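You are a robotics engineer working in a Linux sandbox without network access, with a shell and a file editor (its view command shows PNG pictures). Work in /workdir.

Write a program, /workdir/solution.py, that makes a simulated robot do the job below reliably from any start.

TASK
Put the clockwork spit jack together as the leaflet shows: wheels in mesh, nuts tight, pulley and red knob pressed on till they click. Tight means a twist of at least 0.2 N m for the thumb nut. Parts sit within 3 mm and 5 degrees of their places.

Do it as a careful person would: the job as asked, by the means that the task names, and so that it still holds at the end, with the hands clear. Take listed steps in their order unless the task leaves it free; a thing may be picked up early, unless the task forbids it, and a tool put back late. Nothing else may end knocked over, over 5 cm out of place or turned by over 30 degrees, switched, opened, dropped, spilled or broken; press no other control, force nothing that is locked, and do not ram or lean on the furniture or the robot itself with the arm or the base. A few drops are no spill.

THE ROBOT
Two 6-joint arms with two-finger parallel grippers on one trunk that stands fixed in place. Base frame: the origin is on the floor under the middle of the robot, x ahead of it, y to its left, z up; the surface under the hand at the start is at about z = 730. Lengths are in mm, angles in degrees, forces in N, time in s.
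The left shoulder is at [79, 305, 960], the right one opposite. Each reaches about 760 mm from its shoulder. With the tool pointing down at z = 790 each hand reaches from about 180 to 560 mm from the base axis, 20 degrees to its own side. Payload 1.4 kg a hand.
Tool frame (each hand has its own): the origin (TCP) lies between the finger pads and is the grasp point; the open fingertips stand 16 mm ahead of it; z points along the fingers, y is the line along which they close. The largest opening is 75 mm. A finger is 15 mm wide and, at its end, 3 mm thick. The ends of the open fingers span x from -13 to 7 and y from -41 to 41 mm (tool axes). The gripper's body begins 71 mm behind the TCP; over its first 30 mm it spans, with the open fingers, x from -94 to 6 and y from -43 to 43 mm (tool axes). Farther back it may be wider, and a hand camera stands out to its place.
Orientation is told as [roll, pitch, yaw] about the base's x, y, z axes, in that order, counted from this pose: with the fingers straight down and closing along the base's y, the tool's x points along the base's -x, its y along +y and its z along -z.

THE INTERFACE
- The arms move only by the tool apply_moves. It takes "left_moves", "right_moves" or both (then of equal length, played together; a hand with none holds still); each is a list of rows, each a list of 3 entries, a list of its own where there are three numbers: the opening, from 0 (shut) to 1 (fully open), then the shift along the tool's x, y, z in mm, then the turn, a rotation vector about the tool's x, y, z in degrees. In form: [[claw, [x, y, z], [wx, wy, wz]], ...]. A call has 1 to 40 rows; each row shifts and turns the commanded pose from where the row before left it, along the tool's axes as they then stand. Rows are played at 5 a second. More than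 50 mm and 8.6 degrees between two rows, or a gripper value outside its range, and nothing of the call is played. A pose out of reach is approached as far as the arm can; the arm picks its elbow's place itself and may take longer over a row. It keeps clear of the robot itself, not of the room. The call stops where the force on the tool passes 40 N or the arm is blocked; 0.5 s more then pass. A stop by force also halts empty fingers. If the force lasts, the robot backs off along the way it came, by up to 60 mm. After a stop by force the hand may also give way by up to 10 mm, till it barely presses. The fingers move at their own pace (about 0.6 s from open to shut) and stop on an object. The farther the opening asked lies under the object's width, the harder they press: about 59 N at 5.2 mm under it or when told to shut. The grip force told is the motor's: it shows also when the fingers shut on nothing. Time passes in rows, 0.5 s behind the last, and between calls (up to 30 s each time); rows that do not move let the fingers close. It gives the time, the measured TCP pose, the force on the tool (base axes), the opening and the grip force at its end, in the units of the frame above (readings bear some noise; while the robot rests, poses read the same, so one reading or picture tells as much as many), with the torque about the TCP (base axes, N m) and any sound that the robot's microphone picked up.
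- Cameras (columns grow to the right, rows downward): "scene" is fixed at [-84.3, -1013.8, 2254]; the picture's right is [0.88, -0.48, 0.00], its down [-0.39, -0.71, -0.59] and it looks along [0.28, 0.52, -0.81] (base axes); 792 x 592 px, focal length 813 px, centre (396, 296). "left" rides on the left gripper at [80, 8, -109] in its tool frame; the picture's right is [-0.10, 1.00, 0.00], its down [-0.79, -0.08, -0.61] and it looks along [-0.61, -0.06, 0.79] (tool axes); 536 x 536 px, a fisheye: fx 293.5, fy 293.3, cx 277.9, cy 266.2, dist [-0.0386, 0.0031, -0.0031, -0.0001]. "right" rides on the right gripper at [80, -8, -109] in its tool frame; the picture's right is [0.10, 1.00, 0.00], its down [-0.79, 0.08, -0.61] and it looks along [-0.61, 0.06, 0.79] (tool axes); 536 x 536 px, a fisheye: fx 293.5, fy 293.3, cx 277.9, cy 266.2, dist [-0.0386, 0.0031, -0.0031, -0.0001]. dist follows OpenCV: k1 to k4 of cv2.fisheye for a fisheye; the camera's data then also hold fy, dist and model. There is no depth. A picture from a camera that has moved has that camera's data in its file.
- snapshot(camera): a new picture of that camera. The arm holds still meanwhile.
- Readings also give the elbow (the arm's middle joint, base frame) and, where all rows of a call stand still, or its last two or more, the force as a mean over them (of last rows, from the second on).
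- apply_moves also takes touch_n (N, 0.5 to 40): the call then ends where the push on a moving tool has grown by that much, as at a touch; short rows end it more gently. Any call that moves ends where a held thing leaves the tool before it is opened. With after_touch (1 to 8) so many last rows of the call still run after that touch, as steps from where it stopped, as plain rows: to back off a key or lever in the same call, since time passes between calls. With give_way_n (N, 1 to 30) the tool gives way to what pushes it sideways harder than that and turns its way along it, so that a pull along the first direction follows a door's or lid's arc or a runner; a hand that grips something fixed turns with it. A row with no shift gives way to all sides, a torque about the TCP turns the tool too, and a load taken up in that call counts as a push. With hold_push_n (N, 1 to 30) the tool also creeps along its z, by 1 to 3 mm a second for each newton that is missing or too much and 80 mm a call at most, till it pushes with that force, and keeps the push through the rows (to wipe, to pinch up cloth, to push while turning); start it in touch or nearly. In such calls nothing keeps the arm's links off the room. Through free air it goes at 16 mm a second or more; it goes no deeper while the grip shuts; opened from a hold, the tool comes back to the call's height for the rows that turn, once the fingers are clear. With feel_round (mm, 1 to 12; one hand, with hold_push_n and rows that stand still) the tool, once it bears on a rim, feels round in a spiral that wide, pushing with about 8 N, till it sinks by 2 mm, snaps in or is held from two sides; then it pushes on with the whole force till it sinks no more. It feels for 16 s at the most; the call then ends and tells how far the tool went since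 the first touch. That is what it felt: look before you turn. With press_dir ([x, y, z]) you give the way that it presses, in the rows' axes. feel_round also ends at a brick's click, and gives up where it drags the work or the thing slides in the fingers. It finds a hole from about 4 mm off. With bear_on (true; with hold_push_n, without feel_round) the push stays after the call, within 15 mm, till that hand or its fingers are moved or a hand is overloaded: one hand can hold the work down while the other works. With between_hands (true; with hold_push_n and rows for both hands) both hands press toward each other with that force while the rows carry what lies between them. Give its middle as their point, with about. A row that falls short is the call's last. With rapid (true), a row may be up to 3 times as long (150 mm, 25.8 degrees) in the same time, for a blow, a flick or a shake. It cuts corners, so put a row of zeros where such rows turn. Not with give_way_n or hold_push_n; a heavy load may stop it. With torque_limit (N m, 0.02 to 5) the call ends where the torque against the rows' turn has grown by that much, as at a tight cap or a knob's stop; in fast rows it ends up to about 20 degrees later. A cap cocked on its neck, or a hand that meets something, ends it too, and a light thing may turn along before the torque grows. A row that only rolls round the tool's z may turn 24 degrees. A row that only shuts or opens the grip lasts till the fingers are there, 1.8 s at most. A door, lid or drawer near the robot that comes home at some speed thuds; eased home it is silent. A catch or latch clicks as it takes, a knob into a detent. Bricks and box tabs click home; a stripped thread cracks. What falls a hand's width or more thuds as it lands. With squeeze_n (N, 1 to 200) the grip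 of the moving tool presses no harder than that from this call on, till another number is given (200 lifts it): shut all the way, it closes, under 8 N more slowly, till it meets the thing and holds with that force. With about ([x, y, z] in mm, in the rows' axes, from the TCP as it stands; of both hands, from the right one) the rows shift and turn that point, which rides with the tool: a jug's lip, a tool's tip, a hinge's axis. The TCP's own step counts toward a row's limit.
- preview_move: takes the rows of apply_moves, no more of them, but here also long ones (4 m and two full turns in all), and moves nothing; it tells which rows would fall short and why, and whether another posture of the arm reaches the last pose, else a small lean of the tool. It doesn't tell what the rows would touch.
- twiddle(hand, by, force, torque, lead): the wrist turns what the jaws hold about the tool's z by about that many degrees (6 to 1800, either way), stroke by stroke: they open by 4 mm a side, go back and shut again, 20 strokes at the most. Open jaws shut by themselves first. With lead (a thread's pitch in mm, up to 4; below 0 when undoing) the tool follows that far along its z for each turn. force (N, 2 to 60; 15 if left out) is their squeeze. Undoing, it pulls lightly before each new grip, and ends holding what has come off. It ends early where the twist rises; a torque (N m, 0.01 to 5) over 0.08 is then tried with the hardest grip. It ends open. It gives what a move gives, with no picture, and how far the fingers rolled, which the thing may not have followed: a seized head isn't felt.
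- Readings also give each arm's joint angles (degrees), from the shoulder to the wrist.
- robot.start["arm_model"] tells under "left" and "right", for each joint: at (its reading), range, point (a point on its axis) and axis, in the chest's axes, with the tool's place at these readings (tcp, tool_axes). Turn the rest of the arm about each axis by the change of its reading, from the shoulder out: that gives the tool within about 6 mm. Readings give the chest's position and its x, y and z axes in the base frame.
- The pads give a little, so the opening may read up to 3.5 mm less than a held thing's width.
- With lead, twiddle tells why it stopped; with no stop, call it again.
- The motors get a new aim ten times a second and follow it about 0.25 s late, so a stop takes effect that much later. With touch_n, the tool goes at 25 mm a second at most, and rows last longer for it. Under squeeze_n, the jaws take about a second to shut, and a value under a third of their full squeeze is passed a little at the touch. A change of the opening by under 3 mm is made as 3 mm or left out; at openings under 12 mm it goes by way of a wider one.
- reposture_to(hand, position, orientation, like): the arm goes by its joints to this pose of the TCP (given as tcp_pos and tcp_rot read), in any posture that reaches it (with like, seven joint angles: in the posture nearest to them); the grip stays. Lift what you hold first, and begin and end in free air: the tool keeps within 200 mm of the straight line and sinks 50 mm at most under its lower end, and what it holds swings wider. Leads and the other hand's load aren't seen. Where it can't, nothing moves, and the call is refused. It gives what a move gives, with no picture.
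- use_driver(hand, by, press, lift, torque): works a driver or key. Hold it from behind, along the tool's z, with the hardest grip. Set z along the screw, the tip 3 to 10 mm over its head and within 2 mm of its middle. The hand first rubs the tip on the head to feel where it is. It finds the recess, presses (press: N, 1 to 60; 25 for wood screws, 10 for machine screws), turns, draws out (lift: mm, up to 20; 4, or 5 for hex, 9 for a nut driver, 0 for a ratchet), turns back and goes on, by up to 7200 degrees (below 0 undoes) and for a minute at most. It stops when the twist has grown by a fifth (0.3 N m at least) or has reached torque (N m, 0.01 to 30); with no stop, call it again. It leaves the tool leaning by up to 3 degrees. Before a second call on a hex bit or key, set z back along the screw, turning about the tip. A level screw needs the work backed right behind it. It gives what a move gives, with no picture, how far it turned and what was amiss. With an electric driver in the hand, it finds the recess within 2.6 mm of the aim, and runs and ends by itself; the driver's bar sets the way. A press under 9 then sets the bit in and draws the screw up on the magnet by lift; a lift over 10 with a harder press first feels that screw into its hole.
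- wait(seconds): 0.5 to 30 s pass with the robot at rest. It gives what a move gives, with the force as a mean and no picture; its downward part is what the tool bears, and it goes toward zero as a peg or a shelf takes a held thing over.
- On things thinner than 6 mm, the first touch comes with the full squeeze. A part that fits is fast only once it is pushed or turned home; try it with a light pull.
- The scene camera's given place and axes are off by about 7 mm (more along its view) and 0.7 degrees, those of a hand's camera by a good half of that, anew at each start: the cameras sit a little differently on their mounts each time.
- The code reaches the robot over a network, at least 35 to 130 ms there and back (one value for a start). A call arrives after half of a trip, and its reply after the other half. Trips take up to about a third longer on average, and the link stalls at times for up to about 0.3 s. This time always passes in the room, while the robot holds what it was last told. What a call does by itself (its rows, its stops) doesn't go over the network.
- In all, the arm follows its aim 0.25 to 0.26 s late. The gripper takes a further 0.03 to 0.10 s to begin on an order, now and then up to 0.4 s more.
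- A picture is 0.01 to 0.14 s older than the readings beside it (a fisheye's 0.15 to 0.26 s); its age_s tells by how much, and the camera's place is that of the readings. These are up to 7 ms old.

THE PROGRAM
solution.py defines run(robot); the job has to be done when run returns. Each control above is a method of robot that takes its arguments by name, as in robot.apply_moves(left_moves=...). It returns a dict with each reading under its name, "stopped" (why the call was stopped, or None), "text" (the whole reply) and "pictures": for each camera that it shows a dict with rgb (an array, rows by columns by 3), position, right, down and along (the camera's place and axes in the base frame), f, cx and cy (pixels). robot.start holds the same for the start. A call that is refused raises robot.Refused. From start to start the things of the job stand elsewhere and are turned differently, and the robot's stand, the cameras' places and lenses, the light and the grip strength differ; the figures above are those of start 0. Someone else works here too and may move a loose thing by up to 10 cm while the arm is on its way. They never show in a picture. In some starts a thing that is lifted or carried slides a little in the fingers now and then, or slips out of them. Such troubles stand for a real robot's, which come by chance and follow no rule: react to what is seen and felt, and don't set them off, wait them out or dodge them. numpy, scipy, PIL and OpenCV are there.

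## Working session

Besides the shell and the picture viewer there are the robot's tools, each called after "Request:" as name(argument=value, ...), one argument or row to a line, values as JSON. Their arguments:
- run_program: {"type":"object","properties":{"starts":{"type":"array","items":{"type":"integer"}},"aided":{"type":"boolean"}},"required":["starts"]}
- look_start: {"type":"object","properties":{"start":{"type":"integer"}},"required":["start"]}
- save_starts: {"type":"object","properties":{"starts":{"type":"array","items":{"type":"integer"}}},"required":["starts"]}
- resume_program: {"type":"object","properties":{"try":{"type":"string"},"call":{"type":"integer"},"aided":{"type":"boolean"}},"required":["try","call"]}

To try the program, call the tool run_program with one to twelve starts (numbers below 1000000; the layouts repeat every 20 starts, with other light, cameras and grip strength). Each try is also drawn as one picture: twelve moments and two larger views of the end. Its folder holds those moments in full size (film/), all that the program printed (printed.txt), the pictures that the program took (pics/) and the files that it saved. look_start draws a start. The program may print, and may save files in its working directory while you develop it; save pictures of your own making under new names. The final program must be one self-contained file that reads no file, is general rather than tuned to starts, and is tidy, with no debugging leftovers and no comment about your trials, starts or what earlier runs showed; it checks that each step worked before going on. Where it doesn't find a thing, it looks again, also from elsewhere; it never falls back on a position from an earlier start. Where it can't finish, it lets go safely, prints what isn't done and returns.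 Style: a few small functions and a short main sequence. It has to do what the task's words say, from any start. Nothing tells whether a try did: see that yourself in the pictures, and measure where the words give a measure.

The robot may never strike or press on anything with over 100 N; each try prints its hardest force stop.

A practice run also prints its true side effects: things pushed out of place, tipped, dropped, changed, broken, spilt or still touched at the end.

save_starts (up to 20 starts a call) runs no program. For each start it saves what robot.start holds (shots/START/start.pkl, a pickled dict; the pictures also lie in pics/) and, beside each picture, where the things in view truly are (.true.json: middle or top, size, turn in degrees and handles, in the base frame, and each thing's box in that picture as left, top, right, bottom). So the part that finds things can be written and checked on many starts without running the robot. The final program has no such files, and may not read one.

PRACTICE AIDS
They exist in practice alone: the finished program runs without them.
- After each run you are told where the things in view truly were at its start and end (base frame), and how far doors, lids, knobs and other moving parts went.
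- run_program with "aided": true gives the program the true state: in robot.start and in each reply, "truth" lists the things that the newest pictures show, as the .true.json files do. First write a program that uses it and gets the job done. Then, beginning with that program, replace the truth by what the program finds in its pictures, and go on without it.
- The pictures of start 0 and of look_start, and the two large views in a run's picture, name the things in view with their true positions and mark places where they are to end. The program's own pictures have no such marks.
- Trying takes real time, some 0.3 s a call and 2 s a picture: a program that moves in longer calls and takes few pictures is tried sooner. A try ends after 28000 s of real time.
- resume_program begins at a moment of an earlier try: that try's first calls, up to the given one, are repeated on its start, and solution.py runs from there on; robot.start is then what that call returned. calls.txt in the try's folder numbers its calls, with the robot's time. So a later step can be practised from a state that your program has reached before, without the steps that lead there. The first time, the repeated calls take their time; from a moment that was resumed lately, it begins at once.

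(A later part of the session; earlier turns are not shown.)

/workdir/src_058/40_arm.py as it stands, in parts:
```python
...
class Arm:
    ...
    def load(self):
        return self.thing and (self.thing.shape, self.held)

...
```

```bash
cd /workdir; cat src/70_handle*; cat src/62_look*
```

```text
# ---------------------------------------------------------------- picking up and putting down

IN_HAND = np.array([2.0, 0.5, 1.0, 0.7, 1.5, 1.0])    # doubts on a held part's pose, in the tool's axes
SLID = np.array([3.0, 0.5, 3.0, 0.7, 6.0, 1.0])


def between_pads(held, grasp):
    """A part's pose in the tool's axes once the pads have squared it."""
    held = pose(R=swing(held[:3, :3] @ grasp.T[:3, 1], np.array([0, 1.0, 0]))) @ held
    return pose([0, -carry(held, grasp.T[:3, 3])[1], 0]) @ held


def in_hand(arm, view):
    """Measures how a part lies in the fingers, where it may have slid; gives the share of its edges that show."""
    kind, view, middle = arm.thing.kind, copy(view), carry(arm.held, arm.thing.shape.middle)
    tool = pose(R=swing(unit(middle - arm.camera()[:3, 3]), -UP))    # as if the camera looked straight down at it
    view.T = tool @ arm.camera()
    clue = Evidence(view, carry(tool, middle), (), cell_for(kind))
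    slides = np.array(list(product(range(-8, 9, 2), range(-8, 25, 2), range(-36, 37, 3))))
    poses = np.array([tool @ pose([x, 0, z], turn([0, 1, 0], tilt)) @ arm.held for x, z, tilt in slides])
    odds, tried = clue.support(kind, poses)[:, SHIFT, SHIFT] * (1 - np.linalg.norm(slides / [60, 100, 150], axis=1)), []
    for guess, spread, usual in [(tool @ arm.held, IN_HAND, 1.35), *[(T, SLID, 1) for T in poses[np.argsort(-odds)[:9:3]]]]:
        T, share, _ = fit(kind.shape, guess, [view], trust_about(guess, tool, spread))
        usual /= 1 + (angle_between(T[:3, 2], (tool @ arm.held)[:3, 2]) / 45) ** 2
        tried.append((usual * share, share, clue.support(kind, T[None])[0, SHIFT, SHIFT], inverse(tool) @ T))
    best = max((entry for entry in tried if entry[2] >= tried[0][2]), key=lambda entry: entry[0])
    say('in hand', *[(round(e[1], 2), round(e[2]), gap(e[3], arm.held)) for e in (tried[0], max(tried[1:], key=lambda e: e[0]))], 'SLID' * (best is not tried[0]))
    snap(view, carry(tool, middle), kind.shape.radius + 20, [(kind.shape, tool @ best[3])], f'hand {best[1]:.2f}')
    arm.held = best[3]
    return best[1]


def approach(bench, arm, thing, grasp):
    """Brings the open hand over a part and makes sure of its pose."""
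    tool = arm.wish = thing.T @ grasp.T
    rise = max(25, thing.top + 8 - carry(tool, fingers(0).corners)[:, 2].min())
    bench.go(arm, eased(arm, raised(tool, rise)), bench.relief().opening_at(tool, grasp.width))
    view = arm.look()
    if thing.seat:    # on its peg it goes with the jack, which shows better
        follow_jack(bench, view)
        return
    merit, T = confirm(bench, thing, [view])
    say('approach', thing.kind.name, arm.side, round(merit), T is not None and gap(T, thing.T), grasp.width, grasp.T[:3, 3], grasp.T[:3, 2])
    snap(view, thing.middle, thing.shape.radius + 25, [(thing.shape, thing.T if T is None else T)], f'pick {merit:.0f}')
    if merit < LIKELY / 2 or thing.kind.apart(T, thing.T)[0] > max(6, thing.shape.radius / 10) + 2 * len(arm.shunned):
        thing.sure = False
        raise Stuck(f"the {thing.kind.name} isn't where it was")
    thing.T = T


def lift(bench, arm):
    """Raises a held part till it hangs clear, unless the jack comes up with it."""
    start = arm.tool()
    arm.move(eased(arm, raised(start, bench.relief().rise(arm.thing.shape, arm.part))), 6)
    if -arm.force[2] > arm.thing.kind.weight + 8:
        arm.move(start, 3)
        raise Stuck(f"the {arm.thing.kind.name} is caught fast")


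def pick(bench, arm, thing, grasp):
    """Takes a part up and sees how it lies in the fingers."""
    approach(bench, arm, thing, grasp)
    tool, thing.sure = eased(arm, thing.T @ grasp.T, drawn=0), False
    if thing is bench.frame or footing(bench.frame.T, thing.middle) > 0:
        thing.origin = thing.T
    beside = eased(arm, bench.relief().way_in(tool, arm.width), drawn=0)
    say('way in', (beside - tool)[:3, 3])
    arm.move(raised(beside, 14), 8)
    hindered = np.linalg.norm(arm.settle(raised(beside, 12), 1.5)) > 8 or arm.move(beside, 4)
    if hindered or np.linalg.norm(arm.settle(tool, 1.5, tries=3)) > 5:
        say('at', (tool - arm.tool())[:3, 3], arm.bias)
        raise Stuck(f"the fingers don't get round the {thing.kind.name}")
    say('at', (tool - arm.tool())[:3, 3], arm.bias)
    arm.grip(0, squeeze_n=60)
    if abs(arm.width + 1.5 - grasp.width) > 3.5 or arm.width < 1.2:
        raise Stuck(f"the fingers missed the {thing.kind.name}")
    bench.things.remove(thing)
    arm.thing, arm.held, arm.gripped = thing, between_pads(inverse(arm.tool()) @ thing.T, grasp), arm.width
    thing.seat, thing.clicked = None, False
    if thing is not bench.frame:    # which is too heavy to be held still at arm's length
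        lift(bench, arm)
        if (in_hand(arm, arm.look()) < 0.2 or abs(carry(arm.held, grasp.T[:3, 3])[0]) > 6) and len(arm.shunned) < 3:
            raise Stuck(f"the {thing.kind.name} may sit badly in the fingers")


def steer(arm, goal, offset, step=3.0):
    """Moves a held part toward an offset from a pose; gives the offset that it gets to."""
    arm.move(pose(offset) @ goal @ inverse(arm.held), step)
    return (arm.part - goal)[:3, 3]


def withdraw(bench, arm, rise):
    """Opens the fingers, draws them out from under whatever overhangs them, and lifts the hand."""
    arm.grip(bench.relief().opening_at(arm.tool(), arm.width + 1.5))
    if arm.tool()[2, 2] > -0.8 and bench.relief().hand_room(arm.tool()[None], arm.width)[0] < -3:
        arm.move(eased(arm, pose(-12 * unit(arm.tool()[:3, 2] * [1, 1, 0])) @ arm.tool()), 3)
        arm.move(eased(arm, arm.tool() @ pose([0, 0, -20])), 6)
    arm.move(eased(arm, raised(arm.tool(), rise)), 6)


def let_go(bench, arm, T):
    """Eases off and leaves a part, which is taken to be at this pose."""
    thing, arm.thing = arm.thing, None
    arm.relax()
    thing.T = T
    bench.things.append(thing)
    withdraw(bench, arm, max(25, thing.top + 6 - carry(arm.tool(), fingers(0).corners)[:, 2].min()))


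def put_down(bench, arm, end):
    """Sets a held part down on the table or the mat."""
    bench.go(arm, raised(end, 20) @ inverse(arm.held))
    in_hand(arm, arm.look())
    end = arm.thing.kind.nearest(end, arm.part)
    steer(arm, end, 8 * UP, 5)
    at = steer(arm, end, -3 * UP, 2)
    if at[2] > 7 and arm.thing is not bench.frame:
        bench.bumps.append(Thing(UNFORESEEN, pose(carry(end, arm.thing.shape.middle))))
        raise Stuck(f"something lies in the way of the {arm.thing.kind.name}")
    if at[2] < -1.5 or arm.force[2] < 1:
        at = steer(arm, end, [*at[:2], at[2] - 4], 2)
    say('down', gap(arm.part, end), arm.force)
    arm.thing.sure = upright(end, 2)
    let_go(bench, arm, pose([*at[:2], 0]) @ end)


def fetch(bench, choose, goal):
    """Takes up a part, if need be by way of other places, so that it can be put at the goal; gives the arm that holds it."""
    for _ in range(5):
        thing = choose()
        if not thing.sure:
            inspect(bench, thing)
        arm, grasp, stops = plan(bench, thing, goal)
        pick(bench, arm, thing, grasp)
        stop, end = next_stop(bench, arm, stops)
        if stop is goal:
            return arm
        put_down(bench, arm, end)
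    raise Stuck(f"the {thing.kind.name} doesn't come to lie right")


def give_up(bench, arm):
    """Notes where a part may have got to that has slipped or can't be put down; over its peg it may well have dropped home."""
    thing, taken = arm.thing, [other.seat for other in bench.seated]
    under = [seat for seat in SEATS if seat.kind is thing.kind and seat not in taken
             and np.linalg.norm((seat_pose(bench.frame.T, seat) - arm.part)[:2, 3]) < 8]
    if arm.width > 1.2 and not under:    # for want of a better place it is lowered till it touches
        with suppress(Stuck):
            arm.move(eased(arm, raised(arm.tool(), TABLE_TOP - carry(arm.part, thing.shape.corners)[:, 2].min())), 5, touch_n=6)
    if under or thing is bench.frame:
        thing.T, thing.seat = (left_on(bench, under[0], arm.part), under[0]) if under else (level(arm.part, MAT_TOP), None)
        bench.things.append(thing)
    else:
        bench.lost[thing.kind] = arm.tool()[:3, 3]


def unload(bench, arm):
    """Leaves a hand empty and in free air; what it holds goes to a free spot, or back where it came from."""
    thing, arm.push = arm.thing, 0.0
    if arm.holding:
        with suppress(Stuck):
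            in_hand(arm, arm.look())
            lift(bench, arm)
            thing.T = arm.part
            homes = [Stop(thing.origin @ thing.kind.twins, REGRASP, 25, False)] if thing.origin is not None else []
            put_down(bench, arm, next_stop(bench, arm, [*rests(bench, thing, free_spots(bench, thing), True), *homes])[1])
    if arm.thing:
        give_up(bench, arm)
    if thing:
        thing.sure, arm.thing = False, None
    if arm.claw == 0 or bench.relief().hand_room(arm.tool()[None], arm.width)[0] < 8:
        arm.relax()
        withdraw(bench, arm, 40)


def recover(bench):
    """After a mishap: empties the hands, shuns the pose that failed, and makes sure of the frame and of what was met or lost."""
    for arm in bench.arms:
        arm.shunned, arm.wish = arm.shunned + [arm.wish] * (arm.wish is not None), None
        unload(bench, arm)
        arm.wish = None
    if not bench.frame.sure:
        find_jack(bench)
    views, bench.bumps = [view for bump in bench.bumps for view in look_round(bench, bump.T[:3, 3], 215)], []
    if views:
        review(bench, views)
        take_stock(bench, views, guesses_from(bench, views, 0.5), SURE)
    find_missing(bench, list(bench.lost))
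# ---------------------------------------------------------------- finding things

SURE, LIKELY = 30, 14    # merits of a match
DISCS = {nut: 9.5, ratchet: 4.5, pulley: 6.5, knob: 7}    # parts that look much the same turned over about this height
ROUND_FRAME = [((-120, 120, 250), -60), ((-220, 0, 200), 0), ((-100, -60, 260), 60),    # places and rolls of the left camera
               ((-40, 200, 230), 60), ((-200, 150, 330), -30), ((-60, 40, 240), -90)]


def overlaps(kind, T, bodies):
    """Whether a part at this pose would lie inside one of the bodies."""
    points = carry(T, kind.shape.skin(4.0))
    return any((shape.distance(carry(inverse(B), points)) < -1).mean() > 0.08 for shape, B in bodies)


def squared(T, views):
    """The ratchet's pose, turned by whole teeth till its square hole lies as the views show it."""
    flat, corners = np.add.outer(np.arange(-8, 8.1, 0.4), 1j * np.arange(-8, 8.1, 0.4)), 0
    for view in views:
        seen = fit(RATCHET, T, [view], np.array([1.5, 1.5, 1, 0.5, 0.5, 1]), (2, 1.5, 1, 0.7))[0]
        face = np.dstack([flat.real, flat.imag, np.full(flat.shape, 9.0 * (carry(inverse(T), view.eye)[2] > 4.5))])
        grey = sample(view.rgb, view.project(carry(seen, face))).mean(2)
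        hollow = np.abs(grey - np.median(grey[np.abs(flat) > 5.5])) * (np.abs(flat) < 6)
        hollow = np.minimum(hollow, np.median(hollow[np.abs(flat) < 3]))
        offset = flat - np.average(flat, weights=hollow ** 2 + 1e-9)
        corners -= (hollow * np.exp(4j * np.angle(offset) - (np.abs(offset) - 3.7) ** 2 / 1.6)).sum()
    return T @ pose(R=turn(UP, 30 * round(np.angle(corners, deg=True) / 120)))


def borne_out(kind, T, view):
    """How much the finer edges of a disc speak for its pose, and the shade in its bore if that is open below only."""
    T = fit(kind.shape, T, [view], np.array([1.5, 1.5, 1.5, 4, 4, 4]), (2, 1.5, 1, 1, 0.7, 0.7))[0]
    found, count = view.pull(kind.shape, T, (), 0.7)[2:]
    rim = np.array([turn(UP, angle)[:, 0] for angle in range(0, 360, 30)]) * kind.shape.radius
    bore, face = np.median(sample(view.rgb, view.project(carry(T, [0.12 * rim, 0.5 * rim]))).mean(2), 1)
    shown = kind in (pulley, knob) and unit(T[:3, 3] - view.eye) @ T[:3, 2] > 0.25
    return found - 0.3 * count + shown * 30 * (min(np.log((face + 5) / (bore + 5)), 0.6) - 0.25)


def turned_over(kind, T, views):
    """By how much the views bear out a disc's pose better if it is turned over."""
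    over = [T @ pose([0, 0, 2 * DISCS[kind]], OVER @ turn(UP, yaw)) for yaw in (0, 10, 20)[:3 if kind is ratchet else 1]]
    poses = [fit(kind.shape, guess, views, np.array([2, 2, 2, 6, 6, 6]), (2, 1.5, 1, 1))[0] for guess in [T, *over]]
    merits = [sum(borne_out(kind, guess, view) for view in views) + 3 * guess[2, 2] for guess in poses]
    say('way up', kind.name, round(angle_between(T[:3, 2], UP)), len(views), np.round(merits))
    return max(merits[1:]) - merits[0]


def examine(bench, kind, point, views, floors=()):
    """How much speaks for a part that lies anyhow near a point, on the table or at one of the given heights, and its pose."""
    views, bodies, R = best_views(views, point), bench.bodies_near(point) + [(LEAFLET, bench.mat.T)], attitudes(kind)
    floors = [*floors, *[MAT_TOP + BLOCKS[2]] * (kind is bridge), *bench.floors(point)]
    merit, T = recognise(kind, R, point, floors, views, bodies) if views else (0, None)
    if merit > LIKELY / 2 and kind in DISCS and turned_over(kind, T, views) > 0:
        merit, T = recognise(kind, R[R[:, :, 2] @ T[:3, 2] < -0.9], carry(T, kind.shape.middle), floors, views, bodies)
    if T is None or overlaps(kind, T, bodies + [(MAT_SHAPE, raised(bench.mat.T, -2))]):
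        return 0, None
    T = raised(T, max(0, TABLE_TOP - carry(T, kind.shape.corners)[:, 2].min()))
    return merit, squared(T, views) if kind is ratchet else kind.nearest(T, pose()) if kind is pillar else T


def confirm(bench, thing, views):
    """How much speaks for a thing lying about as it did, and its pose now."""
    R = np.array([turn(UP, angle) @ thing.T[:3, :3] for angle in (0, -5, 5, -10, 10)])
    merit, T = recognise(thing.kind, R, thing.middle, [thing.bottom], views, bench.bodies_near(thing.middle, thing))
    return (0, None) if T is None else (merit, thing.kind.nearest(T, thing.T))


def best_guess(bench, kind, centre, clues):
    """The rough merit of a part's best match near a centre, its kind and its middle."""
    poses, scores = matches(kind, attitudes(kind), bench.floors(centre), clues)
    return 0.55 * scores[0], kind, carry(poses[0], kind.shape.middle)


def guesses_from(bench, views, clear):
    """For each heap in the views that is so clear, a guess of each missing kind."""
    grid = carry(bench.mat.T, np.stack(np.meshgrid(np.arange(-330, 125, 3), np.arange(-550, 551, 3), [0], indexing="ij"), -1)[:, :, 0])
    heaps, found = clutter(views, grid, [bench.mat.body] + [thing.body for thing in bench.things]), []
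    peaks = (heaps == cv2.dilate(heaps, np.ones((7, 7)))) & (heaps > clear)
    for centre in grid[1:-1, 1:-1][peaks[1:-1, 1:-1]] + 13 * UP:
        bodies = bench.bodies_near(centre)
        if all(shape.distance(carry(inverse(T), centre - np.outer([0, 6, 20], UP))).min() > 9 for shape, T in bodies):
            clues = [Evidence(view, centre, bodies) for view in best_views(views, centre)]
            found += [best_guess(bench, kind, centre, clues) for kind in bench.missing if clues]
    return found


def guesses_on_jack(bench, views, kind):
    """Guesses of a part that may have fallen on the jack."""
    for centre in carry(bench.frame.T, list(product(range(-96, 97, 24), range(-48, 49, 24), [0]))):
        centre[2] = max(bench.floors(centre)) + 8
        if clues := [Evidence(view, centre, bench.bodies_near(centre)) for view in best_views(views, centre, 4)]:
            yield best_guess(bench, kind, centre, clues)


def take_stock(bench, views, guesses, least):
    """Adds those of the missing parts that the views show near the guesses, the surest first."""
    queue = [(*guess, None, None) for guess in guesses]
    while queue := sorted((entry for entry in queue if entry[0] > least and entry[1] in bench.missing), key=lambda entry: entry[0]):
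        merit, kind, point, T, neighbours = queue.pop()
        bodies = bench.bodies_near(point, reach=45)
        if neighbours == len(bodies):
            bench.things.append(Thing(kind.shape, T, kind))
            bench.things[-1].sure = upright(T, 2) and merit > SURE
            say('found', kind.name, round(merit), point, round(angle_between(T[:3, 2], UP)))
        elif all(shape.distance(carry(inverse(B), point[None]))[0] > 2 for shape, B in bodies):
            merit, T = examine(bench, kind, point, views)
            if T is not None:
                point = carry(T, kind.shape.middle)
                queue.append((merit, kind, point, T, len(bench.bodies_near(point, reach=45))))


def review(bench, views):
    """Forgets the loose parts that the views show to be gone."""
    for thing in bench.loose:
        near = [view for view in best_views(views, thing.middle, 4) if np.linalg.norm(view.eye - thing.middle) < 320]
        if len(near) > 1 and sum(view.sees(thing.middle[None], bench.bodies_near(thing.middle, thing))[0] for view in near) > 1:
            merit = confirm(bench, thing, near)[0]
            say('review', thing.kind.name, round(merit))
            if merit < LIKELY:
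                bench.things.remove(thing)


def survey(bench, depths):
    """Pictures of the whole length of the mat, at these distances beyond its middle."""
    views = []
    for arm in bench.arms[::-1]:
        side = np.sign(arm.base[1])
        for row, y in enumerate((70, 250, 430)):
            for column, x in enumerate(depths[::(-1) ** row]):
                for aside in (-100, 100)[::(-1) ** column]:
                    offset = np.array([-60 if aside * x > 0 else 20, side * aside, 215])
                    views += bench.look_at(arm, carry(bench.mat.T, [x, side * y, 0]), offset)
    return views


def look_round(bench, point, height):
    """Pictures of a point from four sides."""
    arm = min(bench.arms, key=lambda arm: np.linalg.norm(arm.base - point))
    outward = heading(point - arm.base)
    offsets = [turn(UP, outward + angle) @ [0.55 * height, 0, height] for angle in (30, 120, 210, 300)]
    return [steadied(view, bench.mat) for offset in offsets for view in bench.look_at(arm, point, offset)]


def inspect(bench, thing):
    """Looks closely at a part whose pose is in doubt."""
    views, floors = look_round(bench, thing.middle, 160), [thing.bottom] * int(thing.bottom > MAT_TOP + 5)
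    bench.things.remove(thing)
    merit, T = examine(bench, thing.kind, thing.middle, views, floors)
    if merit > LIKELY:
        merit, T = max((merit, T), examine(bench, thing.kind, carry(T, thing.shape.middle), views, floors), key=lambda found: found[0])
    say('inspect', thing.kind.name, round(merit), T is not None and (thing.kind.apart(T, thing.T), round(angle_between(T[:3, 2], UP))))
    snap(views[0], thing.middle, thing.shape.radius + 25, [(thing.shape, thing.T if T is None else T)], f'inspect {merit:.0f}')
    if merit < LIKELY / 2 or merit < LIKELY and thing.kind.apart(T, thing.T)[0] > 2:
        bench.lost[thing.kind] = thing.middle
        raise Stuck(f"the {thing.kind.name} isn't where it was")
    thing.T, thing.sure = T, True
    bench.things.append(thing)


def find_jack(bench):
    """Looks for the frame, with all that sits on it, round the place where it last was."""
    kind, middle = Kind("jack", bench.jack(), frame.weight, [], [0]), bench.frame.middle
    views, tried = look_round(bench, middle, 260), []
    for x, y in product(range(-110, 111, 55), repeat=2):
        clues = [Evidence(view, middle + [x, y, 0], (), cell_for(kind)) for view in views]
        poses, scores = matches(kind, attitudes(kind), (MAT_TOP, TABLE_TOP), clues)
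        tried.append((scores[0], poses[0]))
    tried.sort(key=lambda pair: -pair[0])
    fits = [fit(kind.shape, T, views, np.array([6, 6, 6, 3, 3, 4]), (6, 4, 3, 2, 1.5, 1, 1)) for _, T in tried[:5]]
    T, share, _ = max(fits, key=lambda found: found[1])
    say('find jack', [round(f[1], 2) for f in fits], gap(T, bench.frame.T))
    snap(views[0], carry(T, FRAME.middle), 140, [(kind.shape, T)], f'refound {share:.2f}')
    if share < 0.3:
        raise Stuck("the frame is nowhere to be seen")
    bench.move_jack(level(T, min(MAT_TOP, TABLE_TOP, key=lambda floor: abs(floor - T[2, 3]))) if upright(T, 2) else T)
    bench.frame.sure = True


def search(bench, kind):
    """Looks for a part: round the place where it was lost, all over the table, each time from other places, and on the jack."""
    views, count = [], len([thing for thing in bench.things if thing.kind is kind])
    depths = np.array([-230, -100, 60]) + 35 * ((bench.in_vain + 1) % 3 - 1)
    stages = [(lambda: look_round(bench, np.r_[bench.lost.pop(kind)[:2], MAT_TOP], 215), 0.5, SURE),
              (lambda: [steadied(view, bench.mat) for view in survey(bench, depths)], 0.58, SURE),
              (lambda: look_round(bench, bench.frame.middle, 190), None, SURE), (list, 0.4, LIKELY)]
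    for look, clear, least in stages[kind not in bench.lost:]:
        views += look()
        review(bench, views)
        take_stock(bench, views, guesses_from(bench, views, clear) if clear else guesses_on_jack(bench, views, kind), least)
        if len([thing for thing in bench.things if thing.kind is kind]) > count:
            return
    bench.in_vain += 1
    raise Stuck(f"a {kind.name} is nowhere to be seen")


def find_missing(bench, kinds):
    """Searches for the parts of these kinds whose places aren't known, so that nothing is put down on them."""
    for kind in kinds:
        if kind in bench.missing:
            with suppress(Stuck):
                search(bench, kind)


def recalibrate(bench, views, sightings):
    calibrate(bench.arms, sightings)
    for view in views:
        view.arm.own(view, view.q, view.width)


def first_sight(bench):
    """Finds each camera's place on its mount, and about where the frame stands."""
    best = (None, 0.0)
    for x, y in (540, 60), (560, 220), (640, 0):
        for arm in bench.arms:
            side = np.sign(arm.base[1])
            for view in bench.look_at(arm, np.array([x, side * y, MAT_TOP]), np.array([-170, side * 120, 290])):
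                arm.grip(15)
                find_mount(arm, [view, arm.look()])
                best = max(best, find_frame(arm.own(view, view.q, view.width)), key=lambda found: found[1])
        if best[1] > 0.4:
            return best[0][:3, 3]
    raise Stuck("the frame is nowhere to be seen")


def get_bearings(bench):
    """Calibrates the arms and their cameras on the frame and the mat, and takes stock of the parts."""
    target, views = first_sight(bench) + 20 * UP, []
    for arm, (offset, roll) in product(bench.arms, ROUND_FRAME):
        side = np.sign(arm.base[1])
        views += bench.look_at(arm, target, np.multiply(offset, [1, side, 1]), roll * side)
    found = [(view, T, information) for view in views for T, share, information in [find_frame(view)] if share > 0.4]
    found = [(view, T, information) for view, T, information in found if sum(T[:3, 0] @ other[:3, 0] for _, other, _ in found) > 0]
    if len(found) < 4:
        raise Stuck("the frame doesn't show clearly")
    bench.frame.T = level(found[0][1], MAT_TOP)
    recalibrate(bench, views, [Sighting(view, bench.frame, inverse(view.T) @ T, information) for view, T, information in found])
    recalibrate(bench, views, sightings_of(bench.frame, views))
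    bench.mat.T = find_mat(views, bench.frame.T[:3, 3])
    views += survey(bench, (-100, 60))
    bench.mat.T = find_mat(views, bench.frame.T[:3, 3])
    for _ in range(2):
        near = [view for view in views if np.linalg.norm(view.eye - bench.frame.middle) < 400]
        recalibrate(bench, views, sightings_of(bench.frame, near) + sightings_of(bench.mat, views, [bench.frame.body]))
    for arm in bench.arms:
        arm.white = white_of([view for view in views if view.arm is arm][-6:], bench.mat)
    bench.things, bench.frame.sure, views = [bench.frame], True, [steadied(view, bench.mat) for view in views]
    take_stock(bench, views, [(np.inf, bridge, carry(bench.mat.T, BLOCKS))], SURE)
    take_stock(bench, views, guesses_from(bench, views, 0.58), LIKELY)
    find_missing(bench, bench.missing)
```

```bash
cd /workdir; ls runs/058_start210/pics | sort -n | awk -F_ '$1>990' | grep png | tr '\n' ' '; sed -n 1000,1070p runs/058_start210/calls.txt | cut -c1-80 | tr '\n' ';'; cat runs/058_start210/pics/1180_right.json; cat src/57_find* | sed -n 1,200p | grep -n "def attitudes" -A25
```

```text
992_left.png 995_left.png 998_left.png 1002_left.png 1007_left.png 1011_left.png 1020_left.png 1028_left.png 1032_left.png 1043_left.png 1049_right.png 1052_right.png 1055_right.png 1059_right.png 1062_right.png 1067_right.png 1076_right.png 1080_right.png 1083_right.png 1086_right.png 1090_right.png 1094_right.png 1097_right.png 1100_right.png 1104_right.png 1108_right.png 1111_right.png 1114_right.png 1117_right.png 1121_right.png 1124_right.png 1127_right.png 1130_right.png 1134_right.png 1137_right.png 1140_right.png 1143_right.png 1148_right.png 1151_right.png 1154_right.png 1157_right.png 1161_right.png 1164_right.png 1167_right.png 1170_right.png 1174_right.png 1177_right.png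 1180_right.png 1000 2198.7 s apply_moves;1001 2200.2 s apply_moves;1002 2200.3 s snapshot;1003 2201.5 s reposture_to;1004 2205.7 s apply_moves;1005 2206.5 s reposture_to;1006 2207.3 s apply_moves;1007 2208.3 s apply_moves;1008 2210.4 s apply_moves;1009 2211.2 s reposture_to;1010 2219.1 s apply_moves;1011 2219.1 s snapshot;1012 2220.0 s reposture_to;1013 2228.7 s apply_moves;1014 2230.3 s apply_moves;1015 2230.4 s snapshot;1016 2231.2 s reposture_to;1017 2235.8 s apply_moves;1018 2235.9 s snapshot;1019 2236.8 s reposture_to;1020 2244.8 s apply_moves;1021 2244.9 s snapshot;1022 2251.1 s reposture_to;1023 2259.7 s apply_moves;1024 2264.9 s apply_moves;1025 2265.0 s snapshot;1026 2265.9 s reposture_to;1027 2274.5 s apply_moves;1028 2275.7 s apply_moves;1029 2275.8 s snapshot;1030 2276.7 s reposture_to;1031 2281.3 s apply_moves;1032 2281.4 s snapshot;1033 2282.3 s reposture_to;1034 2288.1 s apply_moves;1035 2288.2 s snapshot;1036 2295.1 s reposture_to;1037 2301.9 s apply_moves;1038 2302.0 s snapshot;1039 2302.9 s reposture_to;1040 2311.5 s apply_moves;1041 2312.7 s apply_moves;1042 2312.8 s snapshot;1043 2313.7 s reposture_to;1044 2318.1 s apply_moves;1045 2318.2 s snapshot;1046 2319.1 s reposture_to;1047 2324.9 s apply_moves;1048 2325.0 s snapshot;1049 2332.2 s reposture_to;1050 2338.9 s apply_moves;1051 2339.0 s snapshot;1052 2339.8 s reposture_to;1053 2348.5 s apply_moves;1054 2349.7 s apply_moves;1055 2349.8 s snapshot;1056 2350.6 s reposture_to;1057 2355.2 s apply_moves;1058 2355.3 s snapshot;1059 2356.2 s reposture_to;1060 2362.1 s apply_moves;1061 2362.1 s snapshot;1062 2369.1 s reposture_to;1063 2375.7 s apply_moves;1064 2375.8 s snapshot;1065 2376.7 s reposture_to;1066 2385.3 s apply_moves;1067 2386.6 s apply_moves;1068 2386.7 s snapshot;1069 2387.6 s reposture_to;1070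 2392.0 s apply_moves;{"position": [551.9, -249.4, 905.9], "right": [-0.8682, -0.4438, 0.2219], "down": [-0.2638, 0.7917, 0.5511], "along": [-0.4203, 0.4199, -0.8044], "f": 293.5, "cx": 277.9, "cy": 266.2, "fy": 293.3, "dist": [-0.0386, 0.0031, -0.0031, -0.0001], "model": "fisheye", "age_s": 0.175}63:def attitudes(kind):
64-    """The axes that a part may have, closely enough for a first match."""
65-    period = 30 if kind is ratchet else 360 // len(kind.spins)
66-    standing = [turn(UP, yaw) for yaw in range(0, period, 5 if period > 10 else 10)]
67-    lowest = 0.75 if kind is bridge else 1 if kind.heavy else -2 if kind.flip is None else -0.1    # that its axis may point
68-    ways = [way for way in directions(8 if kind.shape.radius > 22 else 12)[1:] if way[2] > lowest]
69-    yaws = range(0, period, 6 if kind.heavy else 20 if period > 30 else 10)
70-    return np.array(standing + [swing(UP, way) @ turn(UP, yaw) for way in ways for yaw in yaws], np.float32)
71-
72-
73-@cache
74-def looks(kind):
75-    """From each of the SIGHTS: points on a part's edges and faces, the edges' directions, the faces' stuffs, and what each counts."""
76-    shape, found = kind.shape, []
77-    for way in SIGHTS:
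78-        eye, step = shape.middle + 300 * way, shape.radius / 12
79-        points, along = shape.outline(np.eye(4), eye, step)
80-        shown = shape.cast(np.eye(4), eye, unit(points - eye))[0] > np.linalg.norm(points - eye, axis=1) - 0.8
81-        rays = unit(shape.middle + (np.indices((25, 25, 1)).T.reshape(-1, 3) - [12, 12, 0]) @ swing(UP, way).T * step - eye)
82-        depth, stuff = shape.cast(np.eye(4), eye, rays)
83-        edge, face = (np.flatnonzero(ok)[np.linspace(0, ok.sum() - 1, count).astype(int)] for ok, count in ((shown, 56), (stuff >= 0, 28)))
84-        found.append((np.vstack([points[edge], eye + rays[face] * depth[face, None]]), along[edge], stuff[face],
85-                      [shown.sum() * step / 56, (stuff >= 0).sum() * step ** 2 / 28 / FACE_AREA]))
86-    return [np.array(column, np.float32) for column in zip(*found)]
87-
88-
```

View /workdir/runs/058_start210/pics/1180_right.png

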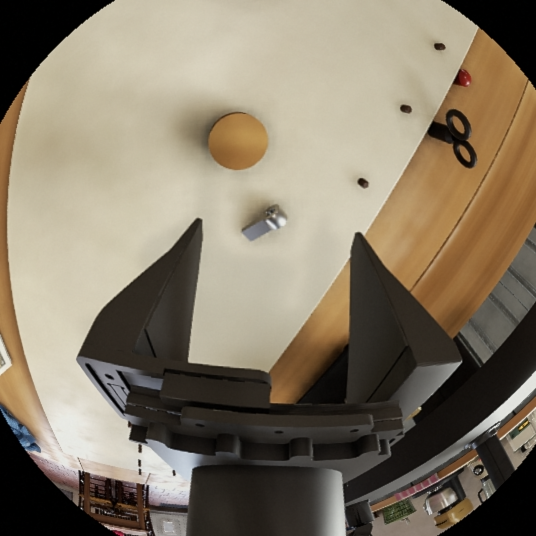

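```bash
cd /workdir; cat > _z.py <<'E'
import cv2,json,numpy as np
out=[]
for n in (1170,1174,1177,1180,1052,1055,1059,1062):
    im=cv2.imread(f'runs/058_start210/pics/{n}_right.png'); j=json.load(open(f'runs/058_start210/pics/{n}_right.json'))
    p=np.array([492,-188,747.])-j['position']; v=np.array([p@j['right'],p@j['down'],p@j['along']])
    th=np.arctan2(np.hypot(*v[:2]),v[2]); u=np.array([j['cx'],j['cy']])+293.5*th*v[:2]/np.hypot(*v[:2])
    c=cv2.getRectSubPix(im,(100,100),tuple(map(float,u)))
    out.append(cv2.resize(c,(400,400),interpolation=cv2.INTER_CUBIC))
cv2.imwrite('v/z.png',np.vstack([np.hstack(out[:4]),np.hstack(out[4:])]))
E
python3 _z.py; ls runs | grep 056; cat ck.py ih.py | head -60
```

```text
056_start111
056_start72
056_start78
056_start83
056_start87
056_start94
from dev import *
import types,io
say=lambda *a:print('##',*a); snap=lambda *a:None
import dev; dev.say=say; dev.snap=snap
class Upk(pickle.Unpickler):
    def persistent_load(s,k): return SEATS[k[1]] if isinstance(k,tuple) else None if k=='LOG' else getattr(dev,k)
def ck(run,name):
    B=Upk(open(glob.glob(f'/workdir/runs/{run}*')[0]+f'/{name}.pk','rb')).load()[1]
    B.bumps=[]
    for a in B.arms: a.wish=None; a.shunned=[]
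    return B
def picmap(run):
    d=sorted(glob.glob(f'/workdir/runs/{run}*'))[0]
    ns=[int(l.split()[0]) for l in open(d+'/calls.txt') if 'snapshot' in l]; fs=sorted(glob.glob(d+'/pics/*.png'),key=lambda f:int(os.path.basename(f).split('_')[0]))[3:]
    return dict(zip(ns[::-1],fs[::-1]))
def pic(B,run,n):
    """view number n (LOG.n after the snapshot) of a run, placed by the arm model"""
    f=picmap(run)[n]; d=json.load(open(f[:-3]+'json')); d['rgb']=cv2.imread(f)[...,::-1].copy()
    arm=B.arms[f.endswith('right.png')]; v=View(d); T=TRUNK@v.T@inverse(arm.lens); q=arm.joints_for(T[None])[0]
    here,J=arm.rates(q); q=q+np.linalg.solve(J.T@J+.01*np.eye(6),J.T@gap(T,here))
    w=([75]+[float(l.split(' w ')[1].split()[0]) for l in open(os.path.dirname(f)+'/../log.txt') if ' w ' in l and '##' not in l and int(l[1:l.index(']')])<=n and l.split()[1]==arm.side[0]])[-1]
    v.n=n; return arm.own(v,q,w)
def pics(B,run,a,b): return [pic(B,run,n) for n in sorted(picmap(run)) if a<=n<=b]
def ck_before(run,n):
    d=glob.glob(f'/workdir/runs/{run}')[0]; name=None
    for l in open(d+'/log.txt'):
        if '=====' in l and int(l[1:l.index(']')])<=n and 'finished' not in l: name=l.split()[3]
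    return ck(run+'/..'[:0],name)
def ck(run,name):
    B=Upk(open((glob.glob(f'/workdir/runs/{run}')+glob.glob(f'/workdir/runs/{run}*'))[0]+f'/{name}.pk','rb')).load()[1]
    B.bumps=[]
    for a in B.arms: a.wish=None; a.shunned=[]
    return B
"""dataset of in-hand pictures: cases(run) yields (tag, arm, view) with arm.thing/held set to the prior"""
from ck import *
import re,types,dev
KN={k.name:k for k in [frame]+[s.kind for s in SEATS]}
def cases(d,only=None):
    run=d.split('/')[-1]; B=ck(run,'bring_frame'); pm=picmap(run); V={}
    with open(d+'/views.pk','rb') as f:
        while True:
            try: e=pickle.load(f)
            except EOFError: break
            if e[1]=='hand': V[e[0]]=e
    kind=None; L=open(d+'/log.txt').read().split('\n')
    for i,l in enumerate(L):
        m=re.search(r'## plan (.*?) \d+ cost',l)
        if m: kind=KN[m.group(1)]; first=True
        if '## in hand' in l:
            n=int(l[1:l.index(']')]); was,first=first,False
            if only and n not in only or n not in V: continue
            _,_,side,q,w,VT,(T,),truth=V[n]; arm=B.arms[side=='right']
            steps=[np.array(eval(s)) for s in re.findall(r'\((\[.*?\])\)',l.replace('array',''))]; s=steps['SLID' in l]
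            f=pm[n]; j=json.load(open(f[:-3]+'json')); j['rgb']=cv2.imread(f)[...,::-1].copy(); v=arm.own(View(j),q,w)
            arm.q,arm.slack,arm.width=q,np.zeros(6),w; H=inverse(arm.tool())@T
            arm.thing=Thing(kind.shape,T,kind); arm.held=pose(H[:3,3]-s[:3],turn(-s[3:])@H[:3,:3]); v.old=H; v.first=was
            yield f"{run.replace('_start',':')}:{n}",arm,v
RUNS=sorted(glob.glob('/workdir/runs/04[23579]_*')+glob.glob('/workdir/runs/050_*'))
def crop(v,kind,T,txt,T2=None):
    c=carry(T,kind.shape.middle); half=kind.shape.radius+20; z=unit(c-v.eye); x=unit(np.cross(v.T[:3,1],z)); y=np.cross(z,x); sc=110/half
```

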